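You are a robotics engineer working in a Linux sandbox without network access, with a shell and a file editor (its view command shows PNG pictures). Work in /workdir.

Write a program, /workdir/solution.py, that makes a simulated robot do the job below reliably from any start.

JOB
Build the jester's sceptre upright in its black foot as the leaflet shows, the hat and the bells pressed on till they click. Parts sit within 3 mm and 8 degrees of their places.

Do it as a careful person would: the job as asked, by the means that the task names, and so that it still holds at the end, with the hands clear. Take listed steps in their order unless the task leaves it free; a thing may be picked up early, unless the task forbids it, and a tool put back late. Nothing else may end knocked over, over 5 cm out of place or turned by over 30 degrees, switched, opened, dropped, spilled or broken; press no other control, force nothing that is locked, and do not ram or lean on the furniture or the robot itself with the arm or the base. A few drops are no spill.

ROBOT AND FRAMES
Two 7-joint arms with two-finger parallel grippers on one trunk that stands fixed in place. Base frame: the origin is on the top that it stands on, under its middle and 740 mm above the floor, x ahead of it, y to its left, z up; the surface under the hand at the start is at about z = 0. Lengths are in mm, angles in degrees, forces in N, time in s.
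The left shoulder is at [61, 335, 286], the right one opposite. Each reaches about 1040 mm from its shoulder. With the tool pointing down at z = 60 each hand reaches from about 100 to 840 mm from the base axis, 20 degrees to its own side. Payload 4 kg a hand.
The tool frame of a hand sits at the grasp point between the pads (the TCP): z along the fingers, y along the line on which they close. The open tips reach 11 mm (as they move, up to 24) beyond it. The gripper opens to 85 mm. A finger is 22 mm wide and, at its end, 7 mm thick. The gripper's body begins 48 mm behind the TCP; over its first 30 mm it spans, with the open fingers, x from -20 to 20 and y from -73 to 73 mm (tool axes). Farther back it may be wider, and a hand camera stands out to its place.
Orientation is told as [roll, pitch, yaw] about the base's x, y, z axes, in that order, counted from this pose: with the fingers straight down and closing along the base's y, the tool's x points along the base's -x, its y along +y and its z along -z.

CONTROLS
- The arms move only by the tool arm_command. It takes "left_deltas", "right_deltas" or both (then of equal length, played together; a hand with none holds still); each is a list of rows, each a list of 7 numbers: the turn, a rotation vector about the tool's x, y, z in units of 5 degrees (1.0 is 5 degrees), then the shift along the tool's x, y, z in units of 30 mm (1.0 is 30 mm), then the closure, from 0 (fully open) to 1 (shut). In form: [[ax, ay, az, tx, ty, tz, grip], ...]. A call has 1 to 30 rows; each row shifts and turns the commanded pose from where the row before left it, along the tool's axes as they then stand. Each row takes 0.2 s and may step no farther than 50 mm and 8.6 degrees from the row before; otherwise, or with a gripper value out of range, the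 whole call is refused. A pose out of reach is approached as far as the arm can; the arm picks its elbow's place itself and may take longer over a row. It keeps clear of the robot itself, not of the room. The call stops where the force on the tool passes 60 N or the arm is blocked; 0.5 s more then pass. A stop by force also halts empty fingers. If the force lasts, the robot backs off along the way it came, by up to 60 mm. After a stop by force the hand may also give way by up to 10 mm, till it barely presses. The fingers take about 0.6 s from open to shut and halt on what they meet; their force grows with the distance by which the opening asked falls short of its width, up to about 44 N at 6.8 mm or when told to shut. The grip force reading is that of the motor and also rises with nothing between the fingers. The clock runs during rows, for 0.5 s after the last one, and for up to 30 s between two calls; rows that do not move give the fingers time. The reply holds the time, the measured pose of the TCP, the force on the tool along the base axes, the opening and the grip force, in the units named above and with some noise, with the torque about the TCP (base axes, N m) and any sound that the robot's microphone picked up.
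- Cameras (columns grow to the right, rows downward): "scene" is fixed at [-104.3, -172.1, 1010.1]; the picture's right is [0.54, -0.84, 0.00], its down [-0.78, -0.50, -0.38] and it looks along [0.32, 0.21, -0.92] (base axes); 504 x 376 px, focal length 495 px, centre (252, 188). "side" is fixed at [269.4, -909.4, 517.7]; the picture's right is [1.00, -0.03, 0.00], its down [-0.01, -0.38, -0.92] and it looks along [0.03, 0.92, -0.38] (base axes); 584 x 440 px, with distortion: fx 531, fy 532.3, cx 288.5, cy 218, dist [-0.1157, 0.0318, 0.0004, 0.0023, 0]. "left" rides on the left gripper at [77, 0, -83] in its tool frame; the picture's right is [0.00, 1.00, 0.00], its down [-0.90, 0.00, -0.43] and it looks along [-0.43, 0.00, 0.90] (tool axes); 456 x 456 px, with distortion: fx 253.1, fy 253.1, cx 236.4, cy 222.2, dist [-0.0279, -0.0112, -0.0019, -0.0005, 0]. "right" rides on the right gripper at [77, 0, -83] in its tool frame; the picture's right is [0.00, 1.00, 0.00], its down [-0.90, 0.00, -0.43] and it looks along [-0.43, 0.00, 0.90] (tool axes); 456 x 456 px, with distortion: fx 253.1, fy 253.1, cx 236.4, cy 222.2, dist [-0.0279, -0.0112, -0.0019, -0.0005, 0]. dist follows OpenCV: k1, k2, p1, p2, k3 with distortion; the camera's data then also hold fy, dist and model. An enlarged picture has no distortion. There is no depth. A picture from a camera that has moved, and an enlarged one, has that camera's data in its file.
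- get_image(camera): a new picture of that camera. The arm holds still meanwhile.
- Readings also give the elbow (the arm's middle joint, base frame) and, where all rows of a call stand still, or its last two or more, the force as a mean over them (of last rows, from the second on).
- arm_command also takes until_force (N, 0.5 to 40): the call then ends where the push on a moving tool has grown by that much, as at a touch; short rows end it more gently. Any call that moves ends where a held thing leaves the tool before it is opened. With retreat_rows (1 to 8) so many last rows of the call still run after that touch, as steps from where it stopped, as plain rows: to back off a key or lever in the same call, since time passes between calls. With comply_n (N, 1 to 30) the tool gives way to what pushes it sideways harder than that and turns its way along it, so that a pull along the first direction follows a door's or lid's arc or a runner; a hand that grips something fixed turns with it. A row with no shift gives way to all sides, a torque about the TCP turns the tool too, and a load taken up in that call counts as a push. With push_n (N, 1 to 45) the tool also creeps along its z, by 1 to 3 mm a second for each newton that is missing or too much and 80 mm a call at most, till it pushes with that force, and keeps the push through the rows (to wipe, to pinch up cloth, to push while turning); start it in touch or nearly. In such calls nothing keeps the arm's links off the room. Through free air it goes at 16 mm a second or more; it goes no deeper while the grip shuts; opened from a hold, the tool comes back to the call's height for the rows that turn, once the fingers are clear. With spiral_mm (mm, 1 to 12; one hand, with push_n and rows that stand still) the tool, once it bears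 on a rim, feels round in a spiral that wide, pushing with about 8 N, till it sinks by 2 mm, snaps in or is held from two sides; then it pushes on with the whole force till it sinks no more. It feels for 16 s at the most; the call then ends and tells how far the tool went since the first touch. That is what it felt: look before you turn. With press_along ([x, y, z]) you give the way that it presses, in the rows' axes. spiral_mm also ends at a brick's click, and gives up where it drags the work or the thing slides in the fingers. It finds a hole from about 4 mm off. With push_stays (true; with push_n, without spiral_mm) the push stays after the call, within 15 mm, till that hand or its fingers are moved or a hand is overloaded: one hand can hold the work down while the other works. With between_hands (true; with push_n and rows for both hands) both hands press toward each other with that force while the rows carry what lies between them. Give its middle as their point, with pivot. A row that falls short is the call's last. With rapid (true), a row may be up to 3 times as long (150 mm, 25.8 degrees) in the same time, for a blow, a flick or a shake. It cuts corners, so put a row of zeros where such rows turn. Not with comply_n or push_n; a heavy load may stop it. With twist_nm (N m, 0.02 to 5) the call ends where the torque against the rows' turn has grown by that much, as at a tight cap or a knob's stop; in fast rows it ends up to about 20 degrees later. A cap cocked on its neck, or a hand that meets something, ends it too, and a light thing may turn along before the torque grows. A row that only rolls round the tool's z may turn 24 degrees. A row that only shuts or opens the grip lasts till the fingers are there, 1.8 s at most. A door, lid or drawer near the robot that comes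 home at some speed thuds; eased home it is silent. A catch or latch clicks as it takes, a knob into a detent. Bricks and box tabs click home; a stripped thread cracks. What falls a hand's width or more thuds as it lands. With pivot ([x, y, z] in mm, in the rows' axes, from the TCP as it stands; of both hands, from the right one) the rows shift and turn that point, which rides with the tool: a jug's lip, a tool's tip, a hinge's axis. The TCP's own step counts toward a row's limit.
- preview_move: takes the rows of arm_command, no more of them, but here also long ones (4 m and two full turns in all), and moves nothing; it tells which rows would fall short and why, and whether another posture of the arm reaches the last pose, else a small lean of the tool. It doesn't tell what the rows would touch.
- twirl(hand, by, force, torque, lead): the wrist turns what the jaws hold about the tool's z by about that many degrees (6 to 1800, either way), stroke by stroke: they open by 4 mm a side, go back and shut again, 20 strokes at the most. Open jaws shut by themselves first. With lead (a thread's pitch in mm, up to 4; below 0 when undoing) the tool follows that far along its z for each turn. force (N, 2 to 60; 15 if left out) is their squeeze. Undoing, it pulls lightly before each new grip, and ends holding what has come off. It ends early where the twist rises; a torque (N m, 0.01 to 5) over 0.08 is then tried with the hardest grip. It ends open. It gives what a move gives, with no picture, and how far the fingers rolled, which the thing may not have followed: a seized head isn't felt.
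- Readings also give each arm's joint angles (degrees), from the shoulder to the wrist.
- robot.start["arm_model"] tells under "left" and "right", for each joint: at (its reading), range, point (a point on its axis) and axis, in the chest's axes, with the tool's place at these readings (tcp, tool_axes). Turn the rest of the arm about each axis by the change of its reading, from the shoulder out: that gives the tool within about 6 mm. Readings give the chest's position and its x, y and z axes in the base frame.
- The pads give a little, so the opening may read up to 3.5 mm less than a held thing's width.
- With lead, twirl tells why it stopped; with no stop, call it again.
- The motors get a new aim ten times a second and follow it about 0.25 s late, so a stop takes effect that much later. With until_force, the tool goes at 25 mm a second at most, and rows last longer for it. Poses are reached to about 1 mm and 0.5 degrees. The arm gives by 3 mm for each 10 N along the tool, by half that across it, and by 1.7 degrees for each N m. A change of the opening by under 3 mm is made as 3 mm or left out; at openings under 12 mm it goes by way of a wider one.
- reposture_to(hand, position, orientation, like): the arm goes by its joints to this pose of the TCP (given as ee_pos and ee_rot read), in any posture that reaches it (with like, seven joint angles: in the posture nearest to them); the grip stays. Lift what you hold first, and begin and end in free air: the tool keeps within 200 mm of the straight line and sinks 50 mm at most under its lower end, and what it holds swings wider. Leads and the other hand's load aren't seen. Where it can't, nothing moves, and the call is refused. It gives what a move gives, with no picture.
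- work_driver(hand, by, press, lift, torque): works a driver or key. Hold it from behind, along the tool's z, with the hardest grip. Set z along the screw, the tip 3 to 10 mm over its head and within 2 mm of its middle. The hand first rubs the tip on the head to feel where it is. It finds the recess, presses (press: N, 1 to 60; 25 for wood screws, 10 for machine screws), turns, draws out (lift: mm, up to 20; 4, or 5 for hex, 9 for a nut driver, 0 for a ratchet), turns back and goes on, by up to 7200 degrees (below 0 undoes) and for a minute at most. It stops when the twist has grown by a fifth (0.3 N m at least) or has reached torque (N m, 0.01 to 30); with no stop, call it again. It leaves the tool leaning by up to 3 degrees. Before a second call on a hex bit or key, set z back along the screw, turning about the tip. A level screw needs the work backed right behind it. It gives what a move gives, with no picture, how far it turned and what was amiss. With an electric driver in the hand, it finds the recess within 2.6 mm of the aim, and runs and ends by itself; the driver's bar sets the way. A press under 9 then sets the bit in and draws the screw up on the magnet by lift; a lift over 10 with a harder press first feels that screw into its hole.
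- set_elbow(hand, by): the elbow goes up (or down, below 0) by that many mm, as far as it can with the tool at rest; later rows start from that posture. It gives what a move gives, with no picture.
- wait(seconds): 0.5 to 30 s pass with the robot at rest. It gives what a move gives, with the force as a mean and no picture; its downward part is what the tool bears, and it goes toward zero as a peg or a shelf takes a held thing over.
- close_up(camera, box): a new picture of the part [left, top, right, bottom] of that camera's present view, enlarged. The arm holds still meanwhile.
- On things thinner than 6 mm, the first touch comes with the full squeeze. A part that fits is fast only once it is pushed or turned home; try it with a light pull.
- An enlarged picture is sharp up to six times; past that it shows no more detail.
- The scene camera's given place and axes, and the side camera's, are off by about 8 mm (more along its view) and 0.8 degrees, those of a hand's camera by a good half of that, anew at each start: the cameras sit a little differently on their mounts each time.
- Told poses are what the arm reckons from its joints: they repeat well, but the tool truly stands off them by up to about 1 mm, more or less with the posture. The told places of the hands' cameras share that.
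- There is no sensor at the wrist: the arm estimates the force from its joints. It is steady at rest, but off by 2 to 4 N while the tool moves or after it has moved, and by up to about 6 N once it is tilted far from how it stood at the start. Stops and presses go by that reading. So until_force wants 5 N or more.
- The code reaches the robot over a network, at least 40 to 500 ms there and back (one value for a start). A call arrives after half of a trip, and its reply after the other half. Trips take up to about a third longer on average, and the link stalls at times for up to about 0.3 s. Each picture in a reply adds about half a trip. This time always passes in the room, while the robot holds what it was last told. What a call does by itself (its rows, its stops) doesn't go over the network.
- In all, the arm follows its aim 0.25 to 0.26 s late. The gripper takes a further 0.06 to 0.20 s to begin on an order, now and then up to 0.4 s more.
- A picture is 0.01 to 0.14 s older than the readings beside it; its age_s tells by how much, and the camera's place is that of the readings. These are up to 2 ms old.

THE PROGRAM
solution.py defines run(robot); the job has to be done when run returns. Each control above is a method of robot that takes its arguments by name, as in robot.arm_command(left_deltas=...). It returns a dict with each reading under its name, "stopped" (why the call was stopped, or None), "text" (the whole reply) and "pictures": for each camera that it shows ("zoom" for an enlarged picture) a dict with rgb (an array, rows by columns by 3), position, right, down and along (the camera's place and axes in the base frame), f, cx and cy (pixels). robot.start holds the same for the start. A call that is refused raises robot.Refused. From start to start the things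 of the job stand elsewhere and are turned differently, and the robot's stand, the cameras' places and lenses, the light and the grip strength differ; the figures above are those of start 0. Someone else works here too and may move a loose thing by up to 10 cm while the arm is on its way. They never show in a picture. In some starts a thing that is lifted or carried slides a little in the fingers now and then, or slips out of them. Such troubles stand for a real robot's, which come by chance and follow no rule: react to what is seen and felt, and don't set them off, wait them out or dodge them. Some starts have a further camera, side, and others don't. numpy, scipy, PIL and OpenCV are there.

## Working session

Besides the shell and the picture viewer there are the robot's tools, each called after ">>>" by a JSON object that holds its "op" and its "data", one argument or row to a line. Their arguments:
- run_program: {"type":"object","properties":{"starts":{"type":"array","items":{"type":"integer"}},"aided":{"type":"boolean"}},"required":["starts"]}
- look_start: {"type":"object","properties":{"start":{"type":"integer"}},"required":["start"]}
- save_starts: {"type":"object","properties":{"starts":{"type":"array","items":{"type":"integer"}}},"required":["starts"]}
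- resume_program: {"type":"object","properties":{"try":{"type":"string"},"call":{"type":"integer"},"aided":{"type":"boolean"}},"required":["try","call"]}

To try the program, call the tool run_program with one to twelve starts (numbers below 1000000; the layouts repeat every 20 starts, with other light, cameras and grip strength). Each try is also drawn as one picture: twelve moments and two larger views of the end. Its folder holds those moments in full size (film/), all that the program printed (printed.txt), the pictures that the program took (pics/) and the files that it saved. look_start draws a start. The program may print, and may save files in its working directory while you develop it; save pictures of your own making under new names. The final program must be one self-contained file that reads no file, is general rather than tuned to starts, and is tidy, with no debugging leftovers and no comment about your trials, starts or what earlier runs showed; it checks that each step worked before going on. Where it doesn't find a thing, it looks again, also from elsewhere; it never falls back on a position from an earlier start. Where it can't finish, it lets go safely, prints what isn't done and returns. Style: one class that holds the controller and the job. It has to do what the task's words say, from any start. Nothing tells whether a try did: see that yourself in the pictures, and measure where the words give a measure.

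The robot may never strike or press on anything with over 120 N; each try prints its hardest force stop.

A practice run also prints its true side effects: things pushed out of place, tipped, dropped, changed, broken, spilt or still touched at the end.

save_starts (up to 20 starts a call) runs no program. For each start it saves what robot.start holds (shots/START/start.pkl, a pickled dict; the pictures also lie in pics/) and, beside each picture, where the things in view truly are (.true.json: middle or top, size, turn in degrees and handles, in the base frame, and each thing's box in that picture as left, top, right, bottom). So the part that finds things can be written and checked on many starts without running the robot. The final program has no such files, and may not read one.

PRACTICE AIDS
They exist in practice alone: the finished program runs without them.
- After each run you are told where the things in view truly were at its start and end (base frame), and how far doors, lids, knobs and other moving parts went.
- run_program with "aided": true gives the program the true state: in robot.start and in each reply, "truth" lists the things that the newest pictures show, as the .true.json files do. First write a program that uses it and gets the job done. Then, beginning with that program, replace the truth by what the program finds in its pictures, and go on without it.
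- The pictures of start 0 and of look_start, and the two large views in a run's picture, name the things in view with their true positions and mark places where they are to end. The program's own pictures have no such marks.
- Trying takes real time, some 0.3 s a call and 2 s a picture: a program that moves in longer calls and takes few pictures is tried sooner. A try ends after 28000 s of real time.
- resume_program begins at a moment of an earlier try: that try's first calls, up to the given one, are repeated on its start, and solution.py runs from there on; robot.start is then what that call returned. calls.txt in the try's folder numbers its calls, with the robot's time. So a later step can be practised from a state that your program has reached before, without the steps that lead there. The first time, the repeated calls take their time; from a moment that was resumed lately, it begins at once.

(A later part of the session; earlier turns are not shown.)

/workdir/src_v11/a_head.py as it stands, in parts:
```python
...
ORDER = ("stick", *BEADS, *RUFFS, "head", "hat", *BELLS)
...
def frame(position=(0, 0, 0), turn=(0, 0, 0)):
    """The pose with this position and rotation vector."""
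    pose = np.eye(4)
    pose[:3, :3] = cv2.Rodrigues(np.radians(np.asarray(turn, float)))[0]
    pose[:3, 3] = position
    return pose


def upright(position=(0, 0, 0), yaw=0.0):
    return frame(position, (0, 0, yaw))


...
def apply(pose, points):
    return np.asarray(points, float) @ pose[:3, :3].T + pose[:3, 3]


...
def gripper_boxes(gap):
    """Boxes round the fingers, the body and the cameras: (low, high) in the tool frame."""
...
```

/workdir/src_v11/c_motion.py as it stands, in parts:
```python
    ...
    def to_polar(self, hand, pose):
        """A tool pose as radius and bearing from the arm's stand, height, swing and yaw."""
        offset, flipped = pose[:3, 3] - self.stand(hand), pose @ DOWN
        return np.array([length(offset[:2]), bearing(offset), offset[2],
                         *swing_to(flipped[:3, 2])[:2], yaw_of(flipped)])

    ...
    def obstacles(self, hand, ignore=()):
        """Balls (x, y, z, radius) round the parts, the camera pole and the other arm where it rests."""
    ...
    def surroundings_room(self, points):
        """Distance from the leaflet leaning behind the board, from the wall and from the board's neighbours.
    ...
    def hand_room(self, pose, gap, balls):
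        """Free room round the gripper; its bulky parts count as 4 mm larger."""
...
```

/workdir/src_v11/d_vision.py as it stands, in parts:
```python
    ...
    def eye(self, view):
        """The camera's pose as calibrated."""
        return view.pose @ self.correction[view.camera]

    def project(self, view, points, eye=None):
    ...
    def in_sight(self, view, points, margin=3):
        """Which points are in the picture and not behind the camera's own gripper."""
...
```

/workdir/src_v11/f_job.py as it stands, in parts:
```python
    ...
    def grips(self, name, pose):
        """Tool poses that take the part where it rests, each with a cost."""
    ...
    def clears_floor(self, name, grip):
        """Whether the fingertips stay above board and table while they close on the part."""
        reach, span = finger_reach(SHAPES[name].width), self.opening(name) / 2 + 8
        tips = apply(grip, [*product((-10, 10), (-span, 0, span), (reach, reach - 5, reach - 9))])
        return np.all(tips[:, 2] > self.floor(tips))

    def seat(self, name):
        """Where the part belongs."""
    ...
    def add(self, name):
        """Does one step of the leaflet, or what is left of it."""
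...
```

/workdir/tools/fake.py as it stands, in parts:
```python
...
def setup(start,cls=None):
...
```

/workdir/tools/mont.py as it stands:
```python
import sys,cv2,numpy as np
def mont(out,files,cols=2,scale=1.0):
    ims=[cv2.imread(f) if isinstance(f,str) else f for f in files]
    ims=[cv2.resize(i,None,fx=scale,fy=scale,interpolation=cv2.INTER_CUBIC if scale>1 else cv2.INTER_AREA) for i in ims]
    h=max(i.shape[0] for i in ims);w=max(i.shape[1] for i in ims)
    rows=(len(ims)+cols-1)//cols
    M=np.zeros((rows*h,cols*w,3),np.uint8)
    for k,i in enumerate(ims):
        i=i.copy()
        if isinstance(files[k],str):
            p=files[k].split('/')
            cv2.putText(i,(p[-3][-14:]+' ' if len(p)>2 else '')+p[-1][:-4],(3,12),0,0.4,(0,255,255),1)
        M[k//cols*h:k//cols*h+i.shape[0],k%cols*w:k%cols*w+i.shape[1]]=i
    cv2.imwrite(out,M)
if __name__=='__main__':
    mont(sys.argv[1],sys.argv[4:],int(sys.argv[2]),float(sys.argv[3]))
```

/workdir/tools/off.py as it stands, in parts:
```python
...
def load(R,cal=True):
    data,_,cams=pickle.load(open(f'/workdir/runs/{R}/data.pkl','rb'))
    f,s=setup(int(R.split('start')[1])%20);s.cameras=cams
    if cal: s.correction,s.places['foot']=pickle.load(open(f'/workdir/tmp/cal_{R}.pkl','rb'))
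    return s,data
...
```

>>> {"op": "run_program", "data": {
  "starts": [172,173,174,175,176,177,178,179,180,181,182,183],
  "aided": false
}}

```text
start 172: the program ran to its end; ended at 760 s after 559 calls; force stops 0; side effects: none; picture: runs/055_start172/film.png
truly, at the start (base frame, mm): striped stick middle [318.0, -235.0, 117.0], turned -90.0 degrees; green bead middle [154.0, 88.0, 19.0], turned -117.0 degrees; yellow bead middle [224.0, 68.0, 19.0], turned 154.0 degrees; red bead middle [176.0, 170.0, 19.0], turned 54.0 degrees; large lilac ruff middle [308.0, 90.0, 23.0], turned -90.0 degrees; small pink ruff middle [298.0, 180.0, 23.0], turned -90.0 degrees; jester head middle [308.0, -20.0, 30.0], turned -90.0 degrees; jester hat middle [276.0, -203.0, 23.0], turned 81.0 degrees; gold bell middle [163.0, -132.0, 19.0], turned -76.0 degrees; gold bell middle [198.0, -106.0, 19.0], turned 114.0 degrees; gold bell middle [155.0, -200.0, 19.0], turned 47.0 degrees; sceptre leaflet middle [519.0, 12.0, 133.0], turned -94.0 degrees; teal painting t-shirt middle [470.0, -514.0, 36.0], its own corners (two of the hem, then the upper outer ends) [[549.0, -510.0, 5.0], [477.0, -518.0, 5.0], [421.0, -416.0, 5.0], [525.0, -591.0, 5.0]], the middle of its top edge [386.0, -491.0, 9.0], 20% lying open; shirt basket middle [473.0, -505.0, 45.0], turned 90.0 degrees; sceptre work board middle [243.0, -20.0, 18.0], turned -90.0 degrees; iron foot middle [198.0, -20.0, 26.0], turned -90.0 degrees
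truly, at the end (base frame, mm): striped stick middle [198.0, -20.0, 123.0], turned -90.0 degrees; green bead middle [198.0, -20.0, 119.0], turned -112.0 degrees; yellow bead middle [198.0, -19.0, 134.0], turned 147.0 degrees; red bead middle [198.0, -20.0, 150.0], turned 62.0 degrees; large lilac ruff middle [198.0, -19.0, 162.0], turned -89.0 degrees; small pink ruff middle [198.0, -19.0, 169.0], turned -89.0 degrees; jester head middle [198.0, -19.0, 191.0], turned -89.0 degrees; jester hat middle [199.0, -20.0, 237.0], turned -90.0 degrees; gold bell middle [199.0, -20.0, 264.0], turned -76.0 degrees; gold bell middle [198.0, 20.0, 259.0], turned 114.0 degrees; gold bell middle [199.0, -60.0, 259.0], turned 108.0 degrees; folded teal t-shirt middle [213.0, -555.0, 31.0], turned -89.0 degrees; folded teal t-shirt middle [223.0, -551.0, 10.0], turned -91.0 degrees; red tape gun middle [87.0, -786.0, 29.0], turned 10.0 degrees; teal painting t-shirt middle [470.0, -514.0, 36.0], its own corners (two of the hem, then the upper outer ends) [[549.0, -510.0, 5.0], [477.0, -518.0, 5.0], [421.0, -416.0, 5.0], [525.0, -591.0, 5.0]], the middle of its top edge [386.0, -491.0, 9.0], 20% lying open; shirt basket middle [473.0, -505.0, 45.0], turned 90.0 degrees
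The sceptre is built.

start 173: the program ran to its end; ended at 796 s after 579 calls; force stops 0; side effects: none; picture: runs/055_start173/film.png
truly, at the start (base frame, mm): striped stick middle [418.0, -285.0, 117.0], turned -90.0 degrees; green bead middle [281.0, 54.0, 19.0], turned -126.0 degrees; yellow bead middle [321.0, 111.0, 19.0], turned 155.0 degrees; red bead middle [341.0, 67.0, 19.0], turned -90.0 degrees; large lilac ruff middle [408.0, 40.0, 23.0], turned -90.0 degrees; small pink ruff middle [398.0, 130.0, 23.0], turned -90.0 degrees; jester head middle [432.0, -40.0, 30.0], turned 101.0 degrees; jester hat middle [350.0, -187.0, 23.0], turned -108.0 degrees; gold bell middle [330.0, -276.0, 19.0], turned 89.0 degrees; gold bell middle [279.0, -171.0, 19.0], turned -61.0 degrees; gold bell middle [273.0, -278.0, 19.0], turned 57.0 degrees; teal painting t-shirt middle [570.0, -564.0, 36.0], its own corners (two of the hem, then the upper outer ends) [[649.0, -559.0, 5.0], [577.0, -568.0, 5.0], [521.0, -466.0, 5.0], [625.0, -641.0, 5.0]], the middle of its top edge [486.0, -541.0, 9.0], 20% lying open; shirt basket middle [573.0, -555.0, 45.0], turned 90.0 degrees; sceptre leaflet middle [606.0, -17.0, 133.0], turned -95.0 degrees; folded teal t-shirt middle [313.0, -605.0, 31.0], turned -89.0 degrees; folded teal t-shirt middle [323.0, -601.0, 10.0], turned -91.0 degrees
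truly, at the end (base frame, mm): striped stick middle [298.0, -70.0, 123.0], turned -90.0 degrees; green bead middle [298.0, -70.0, 119.0], turned -121.0 degrees; yellow bead middle [298.0, -70.0, 134.0], turned 152.0 degrees; red bead middle [298.0, -70.0, 150.0], turned -84.0 degrees; large lilac ruff middle [299.0, -70.0, 162.0], turned -90.0 degrees; small pink ruff middle [298.0, -70.0, 169.0], turned -89.0 degrees; jester head middle [299.0, -70.0, 191.0], turned -89.0 degrees; jester hat middle [298.0, -70.0, 236.0], turned -90.0 degrees; gold bell middle [298.0, -70.0, 263.0], turned 88.0 degrees; gold bell middle [298.0, -110.0, 258.0], turned -62.0 degrees; gold bell middle [299.0, -30.0, 258.0], turned 42.0 degrees; folded teal t-shirt middle [313.0, -605.0, 31.0], turned -89.0 degrees; folded teal t-shirt middle [323.0, -601.0, 10.0], turned -91.0 degrees; red tape gun middle [187.0, -836.0, 29.0], turned 10.0 degrees; teal painting t-shirt middle [570.0, -564.0, 36.0], its own corners (two of the hem, then the upper outer ends) [[649.0, -559.0, 5.0], [577.0, -568.0, 5.0], [521.0, -466.0, 5.0], [625.0, -641.0, 5.0]], the middle of its top edge [486.0, -541.0, 9.0], 20% lying open
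The sceptre is built.

start 174: the program ran to its end; ended at 755 s after 558 calls; force stops 0; side effects: none; picture: runs/055_start174/film.png
truly, at the start (base frame, mm): striped stick middle [318.0, -335.0, 117.0], turned -90.0 degrees; green bead middle [169.0, -11.0, 19.0], turned 28.0 degrees; yellow bead middle [207.0, 72.0, 19.0], turned 60.0 degrees; red bead middle [241.0, 17.0, 19.0], turned -90.0 degrees; large lilac ruff middle [308.0, -10.0, 23.0], turned -90.0 degrees; small pink ruff middle [298.0, 80.0, 23.0], turned -90.0 degrees; jester head middle [323.0, -115.0, 30.0], turned 30.0 degrees; jester hat middle [310.0, -239.0, 23.0], turned -63.0 degrees; gold bell middle [239.0, -43.0, 19.0], turned -126.0 degrees; gold bell middle [247.0, -233.0, 19.0], turned 172.0 degrees; gold bell middle [188.0, -252.0, 19.0], turned -32.0 degrees; teal painting t-shirt middle [470.0, -614.0, 36.0], its own corners (two of the hem, then the upper outer ends) [[549.0, -610.0, 5.0], [477.0, -618.0, 5.0], [421.0, -516.0, 5.0], [525.0, -691.0, 5.0]], the middle of its top edge [386.0, -591.0, 9.0], 20% lying open; shirt basket middle [473.0, -605.0, 45.0], turned 90.0 degrees; sceptre leaflet middle [514.0, -97.0, 133.0], turned -90.0 degrees; folded teal t-shirt middle [213.0, -655.0, 31.0], turned -89.0 degrees; folded teal t-shirt middle [223.0, -651.0, 10.0], turned -91.0 degrees
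truly, at the end (base frame, mm): striped stick middle [198.0, -120.0, 123.0], turned -90.0 degrees; green bead middle [199.0, -119.0, 119.0], turned 24.0 degrees; yellow bead middle [198.0, -119.0, 134.0], turned 50.0 degrees; red bead middle [198.0, -120.0, 150.0], turned -96.0 degrees; large lilac ruff middle [199.0, -120.0, 162.0], turned -90.0 degrees; small pink ruff middle [198.0, -120.0, 169.0], turned -90.0 degrees; jester head middle [199.0, -120.0, 191.0], turned -88.0 degrees; jester hat middle [198.0, -120.0, 236.0], turned -90.0 degrees; gold bell middle [199.0, -160.0, 258.0], turned 114.0 degrees; gold bell middle [198.0, -80.0, 258.0], turned -143.0 degrees; gold bell middle [198.0, -120.0, 263.0], turned -32.0 degrees; folded teal t-shirt middle [213.0, -655.0, 31.0], turned -89.0 degrees; folded teal t-shirt middle [223.0, -651.0, 10.0], turned -91.0 degrees; teal painting t-shirt middle [470.0, -614.0, 36.0], its own corners (two of the hem, then the upper outer ends) [[549.0, -610.0, 5.0], [477.0, -618.0, 5.0], [421.0, -516.0, 5.0], [525.0, -691.0, 5.0]], the middle of its top edge [386.0, -591.0, 9.0], 20% lying open; shirt basket middle [473.0, -605.0, 45.0], turned 90.0 degrees; red tape gun middle [87.0, -886.0, 29.0], turned 10.0 degrees
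The sceptre is built.

start 175: the program ran to its end; ended at 799 s after 532 calls; force stops 0; side effects: none; picture: runs/055_start175/film.png
truly, at the start (base frame, mm): striped stick middle [418.0, -335.0, 117.0], turned -90.0 degrees; green bead middle [381.0, -71.0, 19.0], turned -8.0 degrees; yellow bead middle [315.0, 71.0, 19.0], turned -36.0 degrees; red bead middle [341.0, 17.0, 19.0], turned -90.0 degrees; large lilac ruff middle [408.0, -10.0, 23.0], turned -90.0 degrees; small pink ruff middle [398.0, 80.0, 23.0], turned -90.0 degrees; jester head middle [408.0, -120.0, 30.0], turned -90.0 degrees; jester hat middle [427.0, -213.0, 23.0], turned 34.0 degrees; gold bell middle [255.0, -299.0, 19.0], turned 57.0 degrees; gold bell middle [340.0, -264.0, 19.0], turned -77.0 degrees; gold bell middle [305.0, -303.0, 19.0], turned 26.0 degrees; sceptre leaflet middle [617.0, -122.0, 133.0], turned -86.0 degrees; teal painting t-shirt middle [570.0, -614.0, 36.0], its own corners (two of the hem, then the upper outer ends) [[649.0, -610.0, 5.0], [577.0, -618.0, 5.0], [521.0, -516.0, 5.0], [625.0, -691.0, 5.0]], the middle of its top edge [486.0, -591.0, 9.0], 20% lying open; shirt basket middle [573.0, -605.0, 45.0], turned 90.0 degrees; sceptre work board middle [343.0, -120.0, 18.0], turned -90.0 degrees; iron foot middle [298.0, -120.0, 26.0], turned -90.0 degrees
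truly, at the end (base frame, mm): striped stick middle [298.0, -120.0, 123.0], turned -90.0 degrees; green bead middle [298.0, -120.0, 119.0], turned -17.0 degrees; yellow bead middle [298.0, -120.0, 134.0], turned -43.0 degrees; red bead middle [298.0, -120.0, 150.0], turned -89.0 degrees; large lilac ruff middle [298.0, -120.0, 162.0], turned -90.0 degrees; small pink ruff middle [298.0, -120.0, 169.0], turned -91.0 degrees; jester head middle [298.0, -120.0, 191.0], turned -91.0 degrees; jester hat middle [298.0, -120.0, 236.0], turned -90.0 degrees; gold bell middle [298.0, -80.0, 258.0], turned 57.0 degrees; gold bell middle [299.0, -160.0, 258.0], turned -77.0 degrees; gold bell middle [298.0, -120.0, 263.0], turned 26.0 degrees; folded teal t-shirt middle [313.0, -655.0, 31.0], turned -89.0 degrees; folded teal t-shirt middle [323.0, -651.0, 10.0], turned -91.0 degrees; red tape gun middle [187.0, -886.0, 29.0], turned 10.0 degrees; teal painting t-shirt middle [570.0, -614.0, 36.0], its own corners (two of the hem, then the upper outer ends) [[649.0, -610.0, 5.0], [577.0, -618.0, 5.0], [521.0, -516.0, 5.0], [625.0, -691.0, 5.0]], the middle of its top edge [486.0, -591.0, 9.0], 20% lying open; shirt basket middle [573.0, -605.0, 45.0], turned 90.0 degrees
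The sceptre is built.

start 176: the program ran to its end; ended at 849 s after 589 calls; force stops 0; side effects: none; picture: runs/055_start176/film.png
truly, at the start (base frame, mm): striped stick middle [418.0, -285.0, 117.0], turned -90.0 degrees; green bead middle [263.0, 37.0, 19.0], turned -55.0 degrees; yellow bead middle [275.0, 127.0, 19.0], turned 14.0 degrees; red bead middle [344.0, 39.0, 19.0], turned -55.0 degrees; large lilac ruff middle [408.0, 40.0, 23.0], turned -90.0 degrees; small pink ruff middle [398.0, 130.0, 23.0], turned -90.0 degrees; jester head middle [408.0, -70.0, 30.0], turned -90.0 degrees; jester hat middle [381.0, -157.0, 23.0], turned -86.0 degrees; gold bell middle [286.0, -218.0, 19.0], turned 25.0 degrees; gold bell middle [344.0, -205.0, 19.0], turned -115.0 degrees; gold bell middle [253.0, -277.0, 19.0], turned 17.0 degrees; sceptre leaflet middle [632.0, -109.0, 133.0], turned -90.0 degrees; sceptre work board middle [343.0, -70.0, 18.0], turned -90.0 degrees; teal painting t-shirt middle [570.0, -564.0, 36.0], its own corners (two of the hem, then the upper outer ends) [[649.0, -559.0, 5.0], [577.0, -568.0, 5.0], [521.0, -466.0, 5.0], [625.0, -641.0, 5.0]], the middle of its top edge [486.0, -541.0, 9.0], 20% lying open; shirt basket middle [573.0, -555.0, 45.0], turned 90.0 degrees; iron foot middle [298.0, -70.0, 26.0], turned -90.0 degrees
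truly, at the end (base frame, mm): striped stick middle [298.0, -70.0, 123.0], turned -90.0 degrees; green bead middle [298.0, -69.0, 119.0], turned -60.0 degrees; yellow bead middle [298.0, -70.0, 134.0], turned 8.0 degrees; red bead middle [299.0, -70.0, 150.0], turned -57.0 degrees; large lilac ruff middle [299.0, -70.0, 162.0], turned -89.0 degrees; small pink ruff middle [299.0, -70.0, 169.0], turned -90.0 degrees; jester head middle [298.0, -70.0, 191.0], turned -90.0 degrees; jester hat middle [298.0, -69.0, 236.0], turned -90.0 degrees; gold bell middle [298.0, -109.0, 258.0], turned 26.0 degrees; gold bell middle [298.0, -29.0, 258.0], turned -117.0 degrees; gold bell middle [298.0, -69.0, 263.0], turned 15.0 degrees; folded teal t-shirt middle [313.0, -605.0, 31.0], turned -89.0 degrees; folded teal t-shirt middle [323.0, -601.0, 10.0], turned -91.0 degrees; red tape gun middle [187.0, -836.0, 29.0], turned 10.0 degrees; teal painting t-shirt middle [570.0, -564.0, 36.0], its own corners (two of the hem, then the upper outer ends) [[649.0, -559.0, 5.0], [577.0, -568.0, 5.0], [521.0, -466.0, 5.0], [625.0, -641.0, 5.0]], the middle of its top edge [486.0, -541.0, 9.0], 20% lying open
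The sceptre is built.

start 177: the program ran to its end; ended at 791 s after 526 calls; force stops 0; side effects: none; picture: runs/055_start177/film.png
truly, at the start (base frame, mm): striped stick middle [418.0, -235.0, 117.0], turned -90.0 degrees; green bead middle [391.0, 10.0, 19.0], turned 85.0 degrees; yellow bead middle [288.0, 150.0, 19.0], turned -90.0 degrees; red bead middle [341.0, 117.0, 19.0], turned -90.0 degrees; large lilac ruff middle [408.0, 90.0, 23.0], turned -90.0 degrees; small pink ruff middle [398.0, 180.0, 23.0], turned -90.0 degrees; jester head middle [421.0, -54.0, 30.0], turned 31.0 degrees; jester hat middle [419.0, -142.0, 23.0], turned -7.0 degrees; gold bell middle [279.0, 189.0, 19.0], turned 127.0 degrees; gold bell middle [378.0, -220.0, 19.0], turned 103.0 degrees; gold bell middle [341.0, -104.0, 19.0], turned 62.0 degrees; sceptre leaflet middle [606.0, -69.0, 133.0], turned -93.0 degrees; sceptre work board middle [343.0, -20.0, 18.0], turned -90.0 degrees; iron foot middle [298.0, -20.0, 26.0], turned -90.0 degrees; teal painting t-shirt middle [570.0, -514.0, 36.0], its own corners (two of the hem, then the upper outer ends) [[649.0, -509.0, 5.0], [577.0, -518.0, 5.0], [521.0, -416.0, 5.0], [625.0, -591.0, 5.0]], the middle of its top edge [486.0, -491.0, 9.0], 20% lying open; shirt basket middle [573.0, -505.0, 45.0], turned 90.0 degrees
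truly, at the end (base frame, mm): striped stick middle [298.0, -20.0, 123.0], turned -90.0 degrees; green bead middle [299.0, -19.0, 119.0], turned 87.0 degrees; yellow bead middle [299.0, -19.0, 134.0], turned -109.0 degrees; red bead middle [298.0, -20.0, 150.0], turned -87.0 degrees; large lilac ruff middle [298.0, -19.0, 162.0], turned -89.0 degrees; small pink ruff middle [298.0, -19.0, 169.0], turned -89.0 degrees; jester head middle [298.0, -19.0, 191.0], turned -88.0 degrees; jester hat middle [298.0, -20.0, 236.0], turned -90.0 degrees; gold bell middle [298.0, -60.0, 258.0], turned 97.0 degrees; gold bell middle [298.0, -20.0, 263.0], turned 105.0 degrees; gold bell middle [298.0, 20.0, 258.0], turned 32.0 degrees; folded teal t-shirt middle [313.0, -555.0, 31.0], turned -89.0 degrees; folded teal t-shirt middle [323.0, -551.0, 10.0], turned -91.0 degrees; red tape gun middle [187.0, -786.0, 29.0], turned 10.0 degrees
The sceptre is built.

start 178: the program ran to its end; ended at 769 s after 545 calls; force stops 0; side effects: none; picture: runs/055_start178/film.png
truly, at the start (base frame, mm): striped stick middle [418.0, -385.0, 117.0], turned -90.0 degrees; green bead middle [338.0, -292.0, 19.0], turned -66.0 degrees; yellow bead middle [312.0, 19.0, 19.0], turned 125.0 degrees; red bead middle [263.0, 5.0, 19.0], turned 24.0 degrees; large lilac ruff middle [408.0, -60.0, 23.0], turned -90.0 degrees; small pink ruff middle [398.0, 30.0, 23.0], turned -90.0 degrees; jester head middle [272.0, -270.0, 30.0], turned -81.0 degrees; jester hat middle [334.0, -378.0, 23.0], turned 112.0 degrees; gold bell middle [433.0, -283.0, 19.0], turned 74.0 degrees; gold bell middle [377.0, -115.0, 19.0], turned -41.0 degrees; gold bell middle [259.0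, -371.0, 19.0], turned -171.0 degrees; teal painting t-shirt middle [570.0, -664.0, 36.0], its own corners (two of the hem, then the upper outer ends) [[649.0, -659.0, 5.0], [577.0, -668.0, 5.0], [521.0, -566.0, 5.0], [625.0, -741.0, 5.0]], the middle of its top edge [486.0, -641.0, 9.0], 20% lying open; shirt basket middle [573.0, -655.0, 45.0], turned 90.0 degrees; folded teal t-shirt middle [313.0, -705.0, 31.0], turned -89.0 degrees; folded teal t-shirt middle [323.0, -701.0, 10.0], turned -91.0 degrees; sceptre leaflet middle [621.0, -233.0, 133.0], turned -89.0 degrees
truly, at the end (base frame, mm): striped stick middle [298.0, -170.0, 123.0], turned -91.0 degrees; green bead middle [298.0, -170.0, 119.0], turned -74.0 degrees; yellow bead middle [298.0, -170.0, 134.0], turned 122.0 degrees; red bead middle [298.0, -170.0, 150.0], turned 25.0 degrees; large lilac ruff middle [298.0, -170.0, 162.0], turned -90.0 degrees; small pink ruff middle [298.0, -170.0, 169.0], turned -91.0 degrees; jester head middle [298.0, -170.0, 191.0], turned -89.0 degrees; jester hat middle [298.0, -170.0, 236.0], turned -90.0 degrees; gold bell middle [298.0, -130.0, 258.0], turned 89.0 degrees; gold bell middle [298.0, -210.0, 258.0], turned -42.0 degrees; gold bell middle [298.0, -170.0, 263.0], turned -170.0 degrees; folded teal t-shirt middle [313.0, -705.0, 31.0], turned -89.0 degrees; folded teal t-shirt middle [323.0, -701.0, 10.0], turned -91.0 degrees; teal painting t-shirt middle [570.0, -664.0, 36.0], its own corners (two of the hem, then the upper outer ends) [[649.0, -659.0, 5.0], [577.0, -668.0, 5.0], [521.0, -566.0, 5.0], [625.0, -741.0, 5.0]], the middle of its top edge [486.0, -641.0, 9.0], 20% lying open; red tape gun middle [187.0, -936.0, 29.0], turned 10.0 degrees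; shirt basket middle [573.0, -655.0, 45.0], turned 90.0 degrees
The sceptre is built.

start 179: the program ran to its end; ended at 762 s after 556 calls; force stops 0; side effects: none; picture: runs/055_start179/film.png
truly, at the start (base frame, mm): striped stick middle [418.0, -335.0, 117.0], turned -90.0 degrees; green bead middle [268.0, 66.0, 19.0], turned -162.0 degrees; yellow bead middle [403.0, -193.0, 19.0], turned -112.0 degrees; red bead middle [341.0, 17.0, 19.0], turned -90.0 degrees; large lilac ruff middle [408.0, -10.0, 23.0], turned -90.0 degrees; small pink ruff middle [398.0, 80.0, 23.0], turned -90.0 degrees; jester head middle [396.0, -131.0, 30.0], turned -2.0 degrees; jester hat middle [409.0, -261.0, 23.0], turned -10.0 degrees; gold bell middle [353.0, -40.0, 19.0], turned 143.0 degrees; gold bell middle [253.0, -197.0, 19.0], turned -142.0 degrees; gold bell middle [352.0, -330.0, 19.0], turned 117.0 degrees; sceptre leaflet middle [629.0, -101.0, 133.0], turned -90.0 degrees; teal painting t-shirt middle [570.0, -614.0, 36.0], its own corners (two of the hem, then the upper outer ends) [[649.0, -609.0, 5.0], [577.0, -618.0, 5.0], [521.0, -516.0, 5.0], [625.0, -691.0, 5.0]], the middle of its top edge [486.0, -591.0, 9.0], 20% lying open; shirt basket middle [573.0, -605.0, 45.0], turned 90.0 degrees; folded teal t-shirt middle [313.0, -655.0, 31.0], turned -89.0 degrees; folded teal t-shirt middle [323.0, -651.0, 10.0], turned -91.0 degrees
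truly, at the end (base frame, mm): striped stick middle [298.0, -120.0, 123.0], turned -90.0 degrees; green bead middle [298.0, -119.0, 119.0], turned -158.0 degrees; yellow bead middle [298.0, -119.0, 134.0], turned -112.0 degrees; red bead middle [298.0, -119.0, 150.0], turned -97.0 degrees; large lilac ruff middle [298.0, -119.0, 162.0], turned -90.0 degrees; small pink ruff middle [298.0, -119.0, 169.0], turned -92.0 degrees; jester head middle [298.0, -119.0, 191.0], turned -89.0 degrees; jester hat middle [298.0, -120.0, 236.0], turned -90.0 degrees; gold bell middle [298.0, -160.0, 258.0], turned 157.0 degrees; gold bell middle [298.0, -80.0, 258.0], turned -112.0 degrees; gold bell middle [298.0, -120.0, 263.0], turned 118.0 degrees; folded teal t-shirt middle [313.0, -655.0, 31.0], turned -89.0 degrees; folded teal t-shirt middle [323.0, -651.0, 10.0], turned -91.0 degrees; red tape gun middle [187.0, -886.0, 29.0], turned 10.0 degrees; teal painting t-shirt middle [570.0, -614.0, 36.0], its own corners (two of the hem, then the upper outer ends) [[649.0, -609.0, 5.0], [577.0, -618.0, 5.0], [521.0, -516.0, 5.0], [625.0, -691.0, 5.0]], the middle of its top edge [486.0, -591.0, 9.0], 20% lying open; shirt basket middle [573.0, -605.0, 45.0], turned 90.0 degrees
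The sceptre is built.

start 180: the program ran to its end; ended at 754 s after 569 calls; force stops 0; side effects: none; picture: runs/055_start180/film.png
truly, at the start (base frame, mm): striped stick middle [318.0, -235.0, 117.0], turned -90.0 degrees; green bead middle [196.0, 65.0, 19.0], turned 165.0 degrees; yellow bead middle [160.0, 186.0, 19.0], turned -79.0 degrees; red bead middle [194.0, 142.0, 19.0], turned 164.0 degrees; large lilac ruff middle [308.0, 90.0, 23.0], turned -90.0 degrees; small pink ruff middle [298.0, 180.0, 23.0], turned -90.0 degrees; jester head middle [292.0, 8.0, 30.0], turned 12.0 degrees; jester hat middle [329.0, -134.0, 23.0], turned -26.0 degrees; gold bell middle [241.0, -200.0, 19.0], turned 63.0 degrees; gold bell middle [278.0, -46.0, 19.0], turned 77.0 degrees; gold bell middle [170.0, -134.0, 19.0], turned 135.0 degrees; sceptre leaflet middle [510.0, -103.0, 133.0], turned -92.0 degrees; teal painting t-shirt middle [470.0, -514.0, 36.0], its own corners (two of the hem, then the upper outer ends) [[549.0, -510.0, 5.0], [477.0, -518.0, 5.0], [421.0, -416.0, 5.0], [525.0, -591.0, 5.0]], the middle of its top edge [386.0, -491.0, 9.0], 20% lying open; shirt basket middle [473.0, -505.0, 45.0], turned 90.0 degrees; sceptre work board middle [243.0, -20.0, 18.0], turned -90.0 degrees; iron foot middle [198.0, -20.0, 26.0], turned -90.0 degrees
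truly, at the end (base frame, mm): striped stick middle [198.0, -20.0, 123.0], turned -90.0 degrees; green bead middle [198.0, -20.0, 119.0], turned 166.0 degrees; yellow bead middle [198.0, -19.0, 134.0], turned -77.0 degrees; red bead middle [199.0, -20.0, 150.0], turned 168.0 degrees; large lilac ruff middle [199.0, -19.0, 162.0], turned -91.0 degrees; small pink ruff middle [199.0, -20.0, 169.0], turned -91.0 degrees; jester head middle [198.0, -19.0, 191.0], turned -91.0 degrees; jester hat middle [198.0, -20.0, 236.0], turned -90.0 degrees; gold bell middle [198.0, -20.0, 263.0], turned 63.0 degrees; gold bell middle [198.0, -60.0, 258.0], turned 33.0 degrees; gold bell middle [198.0, 20.0, 258.0], turned -164.0 degrees; folded teal t-shirt middle [213.0, -555.0, 31.0], turned -89.0 degrees; folded teal t-shirt middle [223.0, -551.0, 10.0], turned -91.0 degrees; red tape gun middle [87.0, -786.0, 29.0], turned 10.0 degrees; teal painting t-shirt middle [470.0, -514.0, 36.0], its own corners (two of the hem, then the upper outer ends) [[549.0, -510.0, 5.0], [477.0, -518.0, 5.0], [421.0, -416.0, 5.0], [525.0, -591.0, 5.0]], the middle of its top edge [386.0, -491.0, 9.0], 20% lying open; shirt basket middle [473.0, -505.0, 45.0], turned 90.0 degrees
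The sceptre is built.

start 181: the program ran to its end; ended at 986 s after 549 calls; force stops 0; side effects: none; picture: runs/055_start181/film.png
truly, at the start (base frame, mm): striped stick middle [418.0, -285.0, 117.0], turned -90.0 degrees; green bead middle [260.0, 15.0, 19.0], turned -145.0 degrees; yellow bead middle [298.0, 128.0, 19.0], turned 81.0 degrees; red bead middle [341.0, 67.0, 19.0], turned -90.0 degrees; large lilac ruff middle [408.0, 40.0, 23.0], turned -90.0 degrees; small pink ruff middle [398.0, 130.0, 23.0], turned -90.0 degrees; jester head middle [421.0, -58.0, 30.0], turned -143.0 degrees; jester hat middle [388.0, -185.0, 36.0], turned -90.0 degrees; gold bell middle [331.0, -207.0, 19.0], turned -13.0 degrees; gold bell middle [430.0, -152.0, 19.0], turned 110.0 degrees; gold bell middle [342.0, -253.0, 19.0], turned -60.0 degrees; sceptre leaflet middle [623.0, -76.0, 133.0], turned -92.0 degrees; teal painting t-shirt middle [570.0, -564.0, 36.0], its own corners (two of the hem, then the upper outer ends) [[649.0, -559.0, 5.0], [577.0, -568.0, 5.0], [521.0, -466.0, 5.0], [625.0, -641.0, 5.0]], the middle of its top edge [486.0, -541.0, 9.0], 20% lying open; shirt basket middle [573.0, -555.0, 45.0], turned 90.0 degrees; sceptre work board middle [343.0, -70.0, 18.0], turned -90.0 degrees; iron foot middle [298.0, -70.0, 26.0], turned -90.0 degrees
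truly, at the end (base frame, mm): striped stick middle [298.0, -70.0, 123.0], turned -90.0 degrees; green bead middle [298.0, -69.0, 119.0], turned -124.0 degrees; yellow bead middle [298.0, -70.0, 134.0], turned 83.0 degrees; red bead middle [298.0, -69.0, 150.0], turned -85.0 degrees; large lilac ruff middle [298.0, -69.0, 162.0], turned -90.0 degrees; small pink ruff middle [298.0, -69.0, 169.0], turned -90.0 degrees; jester head middle [298.0, -69.0, 191.0], turned -90.0 degrees; jester hat middle [299.0, -69.0, 237.0], turned -90.0 degrees; gold bell middle [299.0, -29.0, 259.0], turned 17.0 degrees; gold bell middle [299.0, -109.0, 259.0], turned 154.0 degrees; gold bell middle [299.0, -69.0, 264.0], turned -60.0 degrees; folded teal t-shirt middle [313.0, -605.0, 31.0], turned -89.0 degrees; folded teal t-shirt middle [323.0, -601.0, 10.0], turned -91.0 degrees; red tape gun middle [187.0, -836.0, 29.0], turned 10.0 degrees; teal painting t-shirt middle [570.0, -564.0, 36.0], its own corners (two of the hem, then the upper outer ends) [[649.0, -559.0, 5.0], [577.0, -568.0, 5.0], [521.0, -466.0, 5.0], [625.0, -641.0, 5.0]], the middle of its top edge [486.0, -541.0, 9.0], 20% lying open
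Trouble: the fingers missed the green bead
The sceptre is built.

start 182: the program ran to its end; ended at 801 s after 510 calls; force stops 0; side effects: none; picture: runs/055_start182/film.png
truly, at the start (base frame, mm): striped stick middle [418.0, -235.0, 117.0], turned -90.0 degrees; green bead middle [332.0, 165.0, 19.0], turned 49.0 degrees; yellow bead middle [284.0, 84.0, 19.0], turned -127.0 degrees; red bead middle [277.0, 177.0, 19.0], turned -67.0 degrees; large lilac ruff middle [408.0, 90.0, 23.0], turned -90.0 degrees; small pink ruff middle [398.0, 180.0, 23.0], turned -90.0 degrees; jester head middle [422.0, -31.0, 30.0], turned 175.0 degrees; jester hat middle [388.0, -135.0, 36.0], turned -90.0 degrees; gold bell middle [346.0, -118.0, 19.0], turned -133.0 degrees; gold bell middle [271.0, -203.0, 19.0], turned 160.0 degrees; gold bell middle [360.0, -216.0, 19.0], turned 24.0 degrees; sceptre leaflet middle [610.0, -49.0, 133.0], turned -86.0 degrees; sceptre work board middle [343.0, -20.0, 18.0], turned -90.0 degrees; iron foot middle [298.0, -20.0, 26.0], turned -90.0 degrees; teal painting t-shirt middle [570.0, -514.0, 36.0], its own corners (two of the hem, then the upper outer ends) [[649.0, -509.0, 5.0], [577.0, -518.0, 5.0], [521.0, -416.0, 5.0], [625.0, -591.0, 5.0]], the middle of its top edge [486.0, -491.0, 9.0], 20% lying open; shirt basket middle [573.0, -505.0, 45.0], turned 90.0 degrees
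truly, at the end (base frame, mm): striped stick middle [298.0, -20.0, 123.0], turned -90.0 degrees; green bead middle [298.0, -20.0, 119.0], turned 45.0 degrees; yellow bead middle [298.0, -20.0, 134.0], turned -124.0 degrees; red bead middle [298.0, -20.0, 150.0], turned -73.0 degrees; large lilac ruff middle [298.0, -20.0, 162.0], turned -90.0 degrees; small pink ruff middle [298.0, -20.0, 169.0], turned -90.0 degrees; jester head middle [298.0, -20.0, 191.0], turned -89.0 degrees; jester hat middle [298.0, -20.0, 236.0], turned -90.0 degrees; gold bell middle [346.0, -118.0, 19.0], turned -133.0 degrees; gold bell middle [271.0, -203.0, 19.0], turned 160.0 degrees; gold bell middle [472.0, -188.0, 8.0], turned 159.0 degrees; folded teal t-shirt middle [313.0, -555.0, 31.0], turned -89.0 degrees; folded teal t-shirt middle [323.0, -551.0, 10.0], turned -91.0 degrees; red tape gun middle [187.0, -786.0, 29.0], turned 10.0 degrees
Trouble: the right hand was stopped (stopped in row 15 (right hand): the held thing left the tool; the commanded pose is now the measured one)
Trouble: no hand can take the bell 1 where it is
Trouble: no hand can take the bell 1 where it is
Trouble: no hand can take the bell 1 where it is
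Trouble: no hand can take the bell 1 where it is
Trouble: no hand can take the bell 1 where it is
Not done: bell 1, bell 2, bell 3

start 183: the program ran to its end; ended at 795 s after 566 calls; force stops 0; side effects: none; picture: runs/055_start183/film.png
truly, at the start (base frame, mm): striped stick middle [418.0, -185.0, 117.0], turned -90.0 degrees; green bead middle [340.0, 113.0, 19.0], turned 179.0 degrees; yellow bead middle [262.0, 138.0, 19.0], turned -103.0 degrees; red bead middle [341.0, 167.0, 19.0], turned -90.0 degrees; large lilac ruff middle [408.0, 140.0, 23.0], turned -90.0 degrees; small pink ruff middle [398.0, 230.0, 23.0], turned -90.0 degrees; jester head middle [402.0, -9.0, 30.0], turned -30.0 degrees; jester hat middle [258.0, -170.0, 23.0], turned 172.0 degrees; gold bell middle [377.0, -74.0, 19.0], turned 124.0 degrees; gold bell middle [417.0, -140.0, 19.0], turned -165.0 degrees; gold bell middle [340.0, -180.0, 19.0], turned 97.0 degrees; sceptre leaflet middle [606.0, -14.0, 133.0], turned -86.0 degrees; sceptre work board middle [343.0, 30.0, 18.0], turned -90.0 degrees; iron foot middle [298.0, 30.0, 26.0], turned -90.0 degrees; teal painting t-shirt middle [570.0, -464.0, 36.0], its own corners (two of the hem, then the upper outer ends) [[649.0, -459.0, 5.0], [577.0, -468.0, 5.0], [521.0, -366.0, 5.0], [625.0, -541.0, 5.0]], the middle of its top edge [486.0, -441.0, 9.0], 20% lying open; shirt basket middle [573.0, -455.0, 45.0], turned 90.0 degrees
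truly, at the end (base frame, mm): striped stick middle [298.0, 30.0, 123.0], turned -89.0 degrees; green bead middle [298.0, 30.0, 119.0], turned 172.0 degrees; yellow bead middle [298.0, 30.0, 134.0], turned -115.0 degrees; red bead middle [297.0, 30.0, 150.0], turned -97.0 degrees; large lilac ruff middle [298.0, 31.0, 162.0], turned -91.0 degrees; small pink ruff middle [298.0, 31.0, 169.0], turned -92.0 degrees; jester head middle [298.0, 31.0, 191.0], turned -90.0 degrees; jester hat middle [298.0, 30.0, 236.0], turned -90.0 degrees; gold bell middle [298.0, -10.0, 258.0], turned 138.0 degrees; gold bell middle [298.0, 70.0, 258.0], turned -165.0 degrees; gold bell middle [298.0, 30.0, 263.0], turned 97.0 degrees; red tape gun middle [187.0, -736.0, 29.0], turned 10.0 degrees; folded teal t-shirt middle [313.0, -505.0, 31.0], turned -89.0 degrees; folded teal t-shirt middle [323.0, -501.0, 10.0], turned -91.0 degrees; brown carton left top flap middle [278.0, -910.0, 8.0], turned to 0.0 degrees (shut 90.0, open 0.0)
truly, parts that move: brown carton left top flap turns from 90 (shut) to 0 (open) degrees: 0 at the start, 0 to 0 on the way, 0 at the end
Trouble: the hat slipped out of the fingers
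The sceptre is built.
```

```bash
cd /workdir; cp solution.py solution_v11.py; cmp solution.py runs/055_start182/solution.py && echo same; ls runs/055_start182/pics | tail -40 | xargs; tail -5 runs/055_start182/calls.txt | cut -c1-200
```

```text
same
499_right.json 499_right.png 500_zoom.json 500_zoom.png 504_zoom.json 504_zoom.png 507_zoom.json 507_zoom.png 511_zoom.json 511_zoom.png 515_zoom.json 515_zoom.png 518_zoom.json 518_zoom.png 522_right.json 522_right.png 523_zoom.json 523_zoom.png 526_zoom.json 526_zoom.png 529_zoom.json 529_zoom.png 533_zoom.json 533_zoom.png 537_zoom.json 537_zoom.png 540_zoom.json 540_zoom.png 543_right.json 543_right.png 544_zoom.json 544_zoom.png 548_zoom.json 548_zoom.png 551_zoom.json 551_zoom.png 555_zoom.json 555_zoom.png 558_zoom.json 558_zoom.png
506 791.9 s arm_command
507 792.1 s close_up
508 793.5 s preview_move
509 798.0 s arm_command
510 801.3 s reposture_to
```

View /workdir/runs/055_start182/film.png

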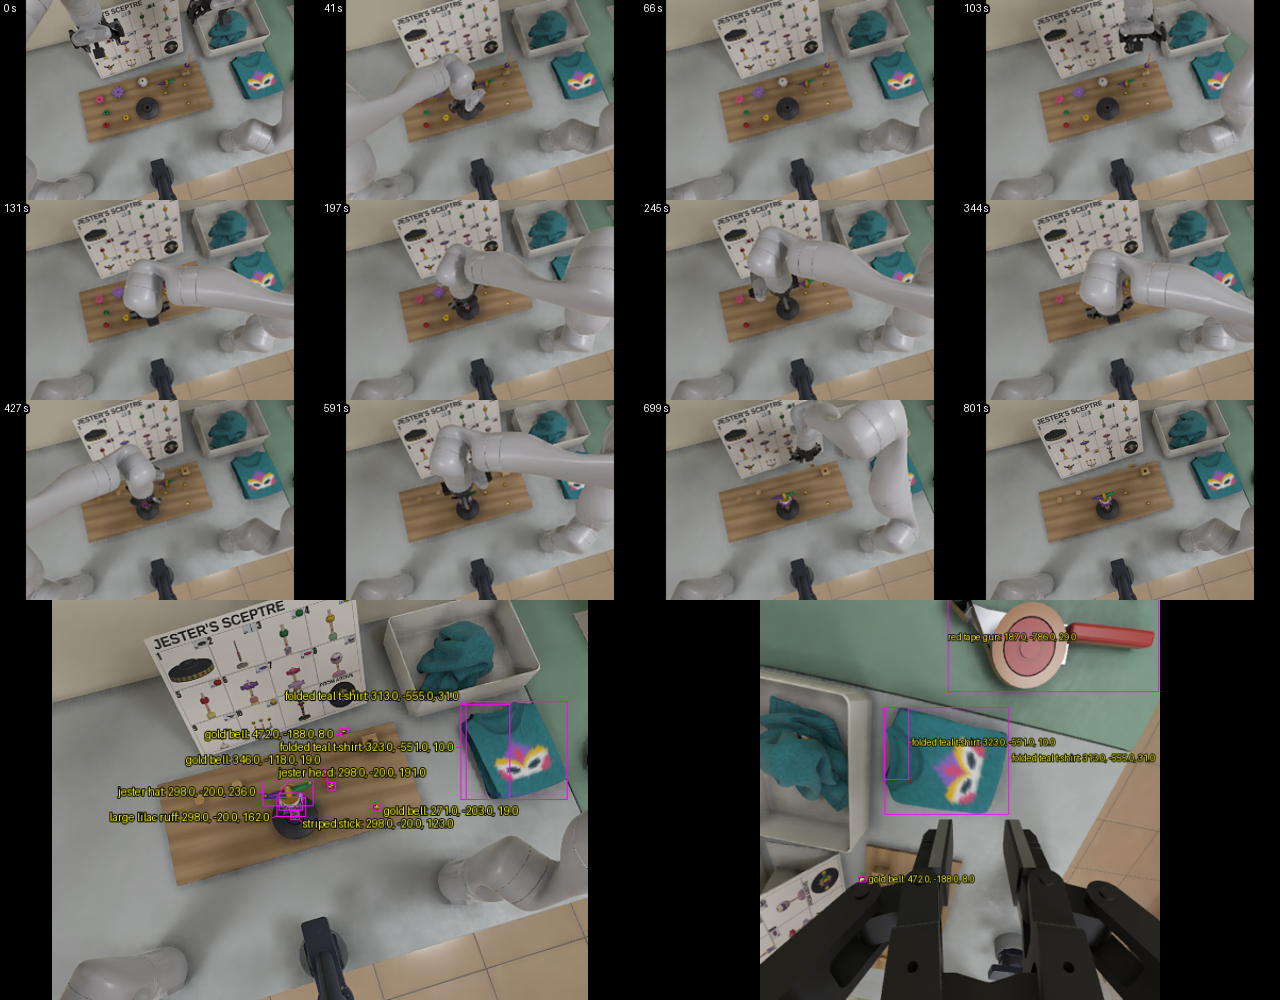

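View /workdir/runs/055_start183/film.png

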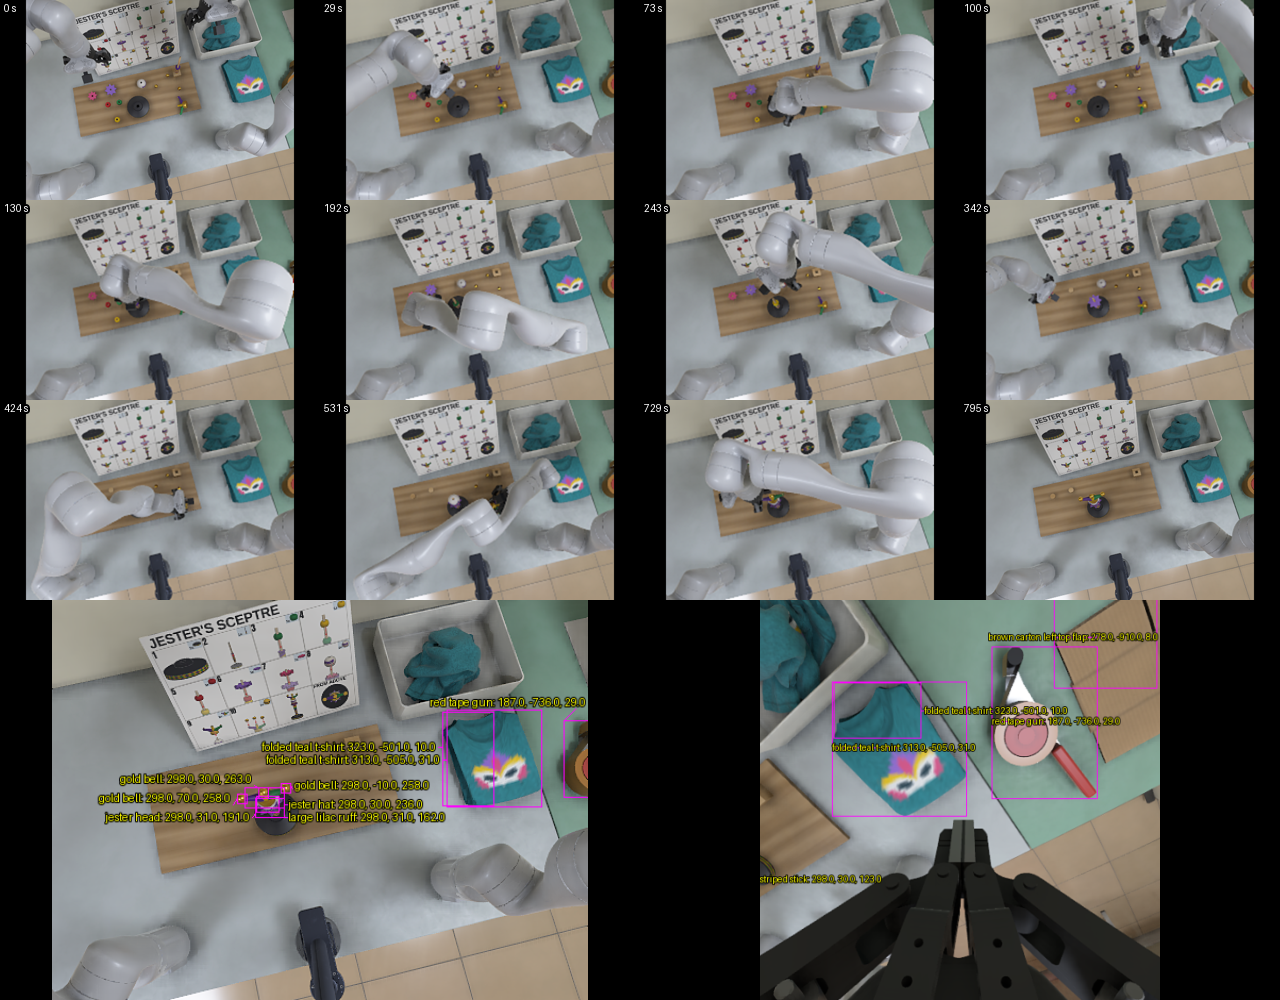

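```bash
cd /workdir; export OMP_NUM_THREADS=1 OPENBLAS_NUM_THREADS=1; cat > tmp/lf.py <<'E'
exec(open('/workdir/tools/off.py').read())
for st in range(20):
    f,s=setup(st)
    t=[t for t in f.truth if 'leaflet' in t['name']][0]
    print(st,(np.array(t['centre'])-s.board).round(),t['size'],t['yaw'],t.get('tilt'))
f,s=setup(2,SceptreBuilder)
for n in ORDER[:-3]:
    s.places[n]=s.seat(n);s.built.append(n)
s.upset.add('bell 1');s.places['bell 1']=upright((472,-188,1));s.at_work='right'
b=s.obstacles('right',['bell 1'])
for g,c in s.grips('bell 1',s.places['bell 1']):
    if s.clears_floor('bell 1',g):
        boxes=gripper_boxes(28);picks=np.indices((2,2,2)).reshape(3,-1).T
        print(s.to_polar('right',g).round(),c,round(s.hand_room(g,28,b),1),round(s.surroundings_room(apply(g,boxes[:,picks,np.arange(3)])).min(),1))
E
python3 tmp/lf.py
```

```text
0 [267. -83. 133.] [420.0, 193.0, 265.0] -92.0 0
1 [280.  -6. 133.] [420.0, 193.0, 265.0] -92.0 0
2 [267. -29. 133.] [420.0, 193.0, 265.0] -86.0 0
3 [263. -44. 133.] [420.0, 193.0, 265.0] -86.0 0
4 [277. -43. 133.] [420.0, 193.0, 265.0] -89.0 0
5 [266. -47. 133.] [420.0, 193.0, 265.0] -87.0 0
6 [256. -36. 133.] [420.0, 193.0, 265.0] -87.0 0
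7 [269. -48. 133.] [420.0, 193.0, 265.0] -91.0 0
8 [266.  31. 133.] [420.0, 193.0, 265.0] -94.0 0
9 [278.   7. 133.] [420.0, 193.0, 265.0] -86.0 0
10 [279. -72. 133.] [420.0, 193.0, 265.0] -87.0 0
11 [273. -88. 133.] [420.0, 193.0, 265.0] -87.0 0
12 [276.  32. 133.] [420.0, 193.0, 265.0] -94.0 0
13 [263.  53. 133.] [420.0, 193.0, 265.0] -95.0 0
14 [271.  23. 133.] [420.0, 193.0, 265.0] -90.0 0
15 [274.  -2. 133.] [420.0, 193.0, 265.0] -86.0 0
16 [289. -39. 133.] [420.0, 193.0, 265.0] -90.0 0
17 [263. -49. 133.] [420.0, 193.0, 265.0] -93.0 0
18 [278. -63. 133.] [420.0, 193.0, 265.0] -89.0 0
19 [286.  19. 133.] [420.0, 193.0, 265.0] -90.0 0
[442.  19.  27.   0.   0. 180.] 42.0 -28.6 -28.6
[445.  19.  28.   0.   8. 180.] 42.0 -46.9 -46.9
[442.  19.  27.   0.   0.  -0.] 42.0 -4.2 -4.2
[445.  19.  28.   0.   8.  -0.] 42.0 -3.8 -3.8
```

```bash
cd /workdir; export OMP_NUM_THREADS=1 OPENBLAS_NUM_THREADS=1; cat > tmp/lf2.py <<'E'
exec(open('/workdir/tools/off.py').read())
ims=[]
for R in ['022_start102','022_start106','022_start109']:
    s,data=load(R,False);t=[t for t in s.robot.truth if 'leaflet' in t['name']][0]
    L=upright((*t['centre'][:2],0),t['yaw']+90)@frame((-96.5,0,0),(0,34,0))
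    s.correction=data[-1][5]
    u,w=np.meshgrid(np.arange(240,-240,-1.),np.arange(340,-30,-1.));P=apply(L,np.stack([0*u,u,w],-1))
    best=max((d for d in data),key=lambda d:s.in_sight(d[2],P[::20,::20]).mean())
    v=best[2];print(R,v.id,best[0],s.eye(v)[:3,3]-s.board)
    ims.append(np.vstack([cv2.resize(v.rgb,(480,480)),cv2.remap(v.rgb,np.float32(s.project(v,P)),None,cv2.INTER_CUBIC)]))
cv2.imwrite('tmp/a.png',np.hstack(ims)[...,::-1])
E
python3 tmp/lf2.py
```

```text
022_start102 0 park [-66.55 -38.13 419.58]
022_start106 0 park [-12.61 -94.62 416.22]
022_start109 0 park [-66.03   9.43 429.13]
```

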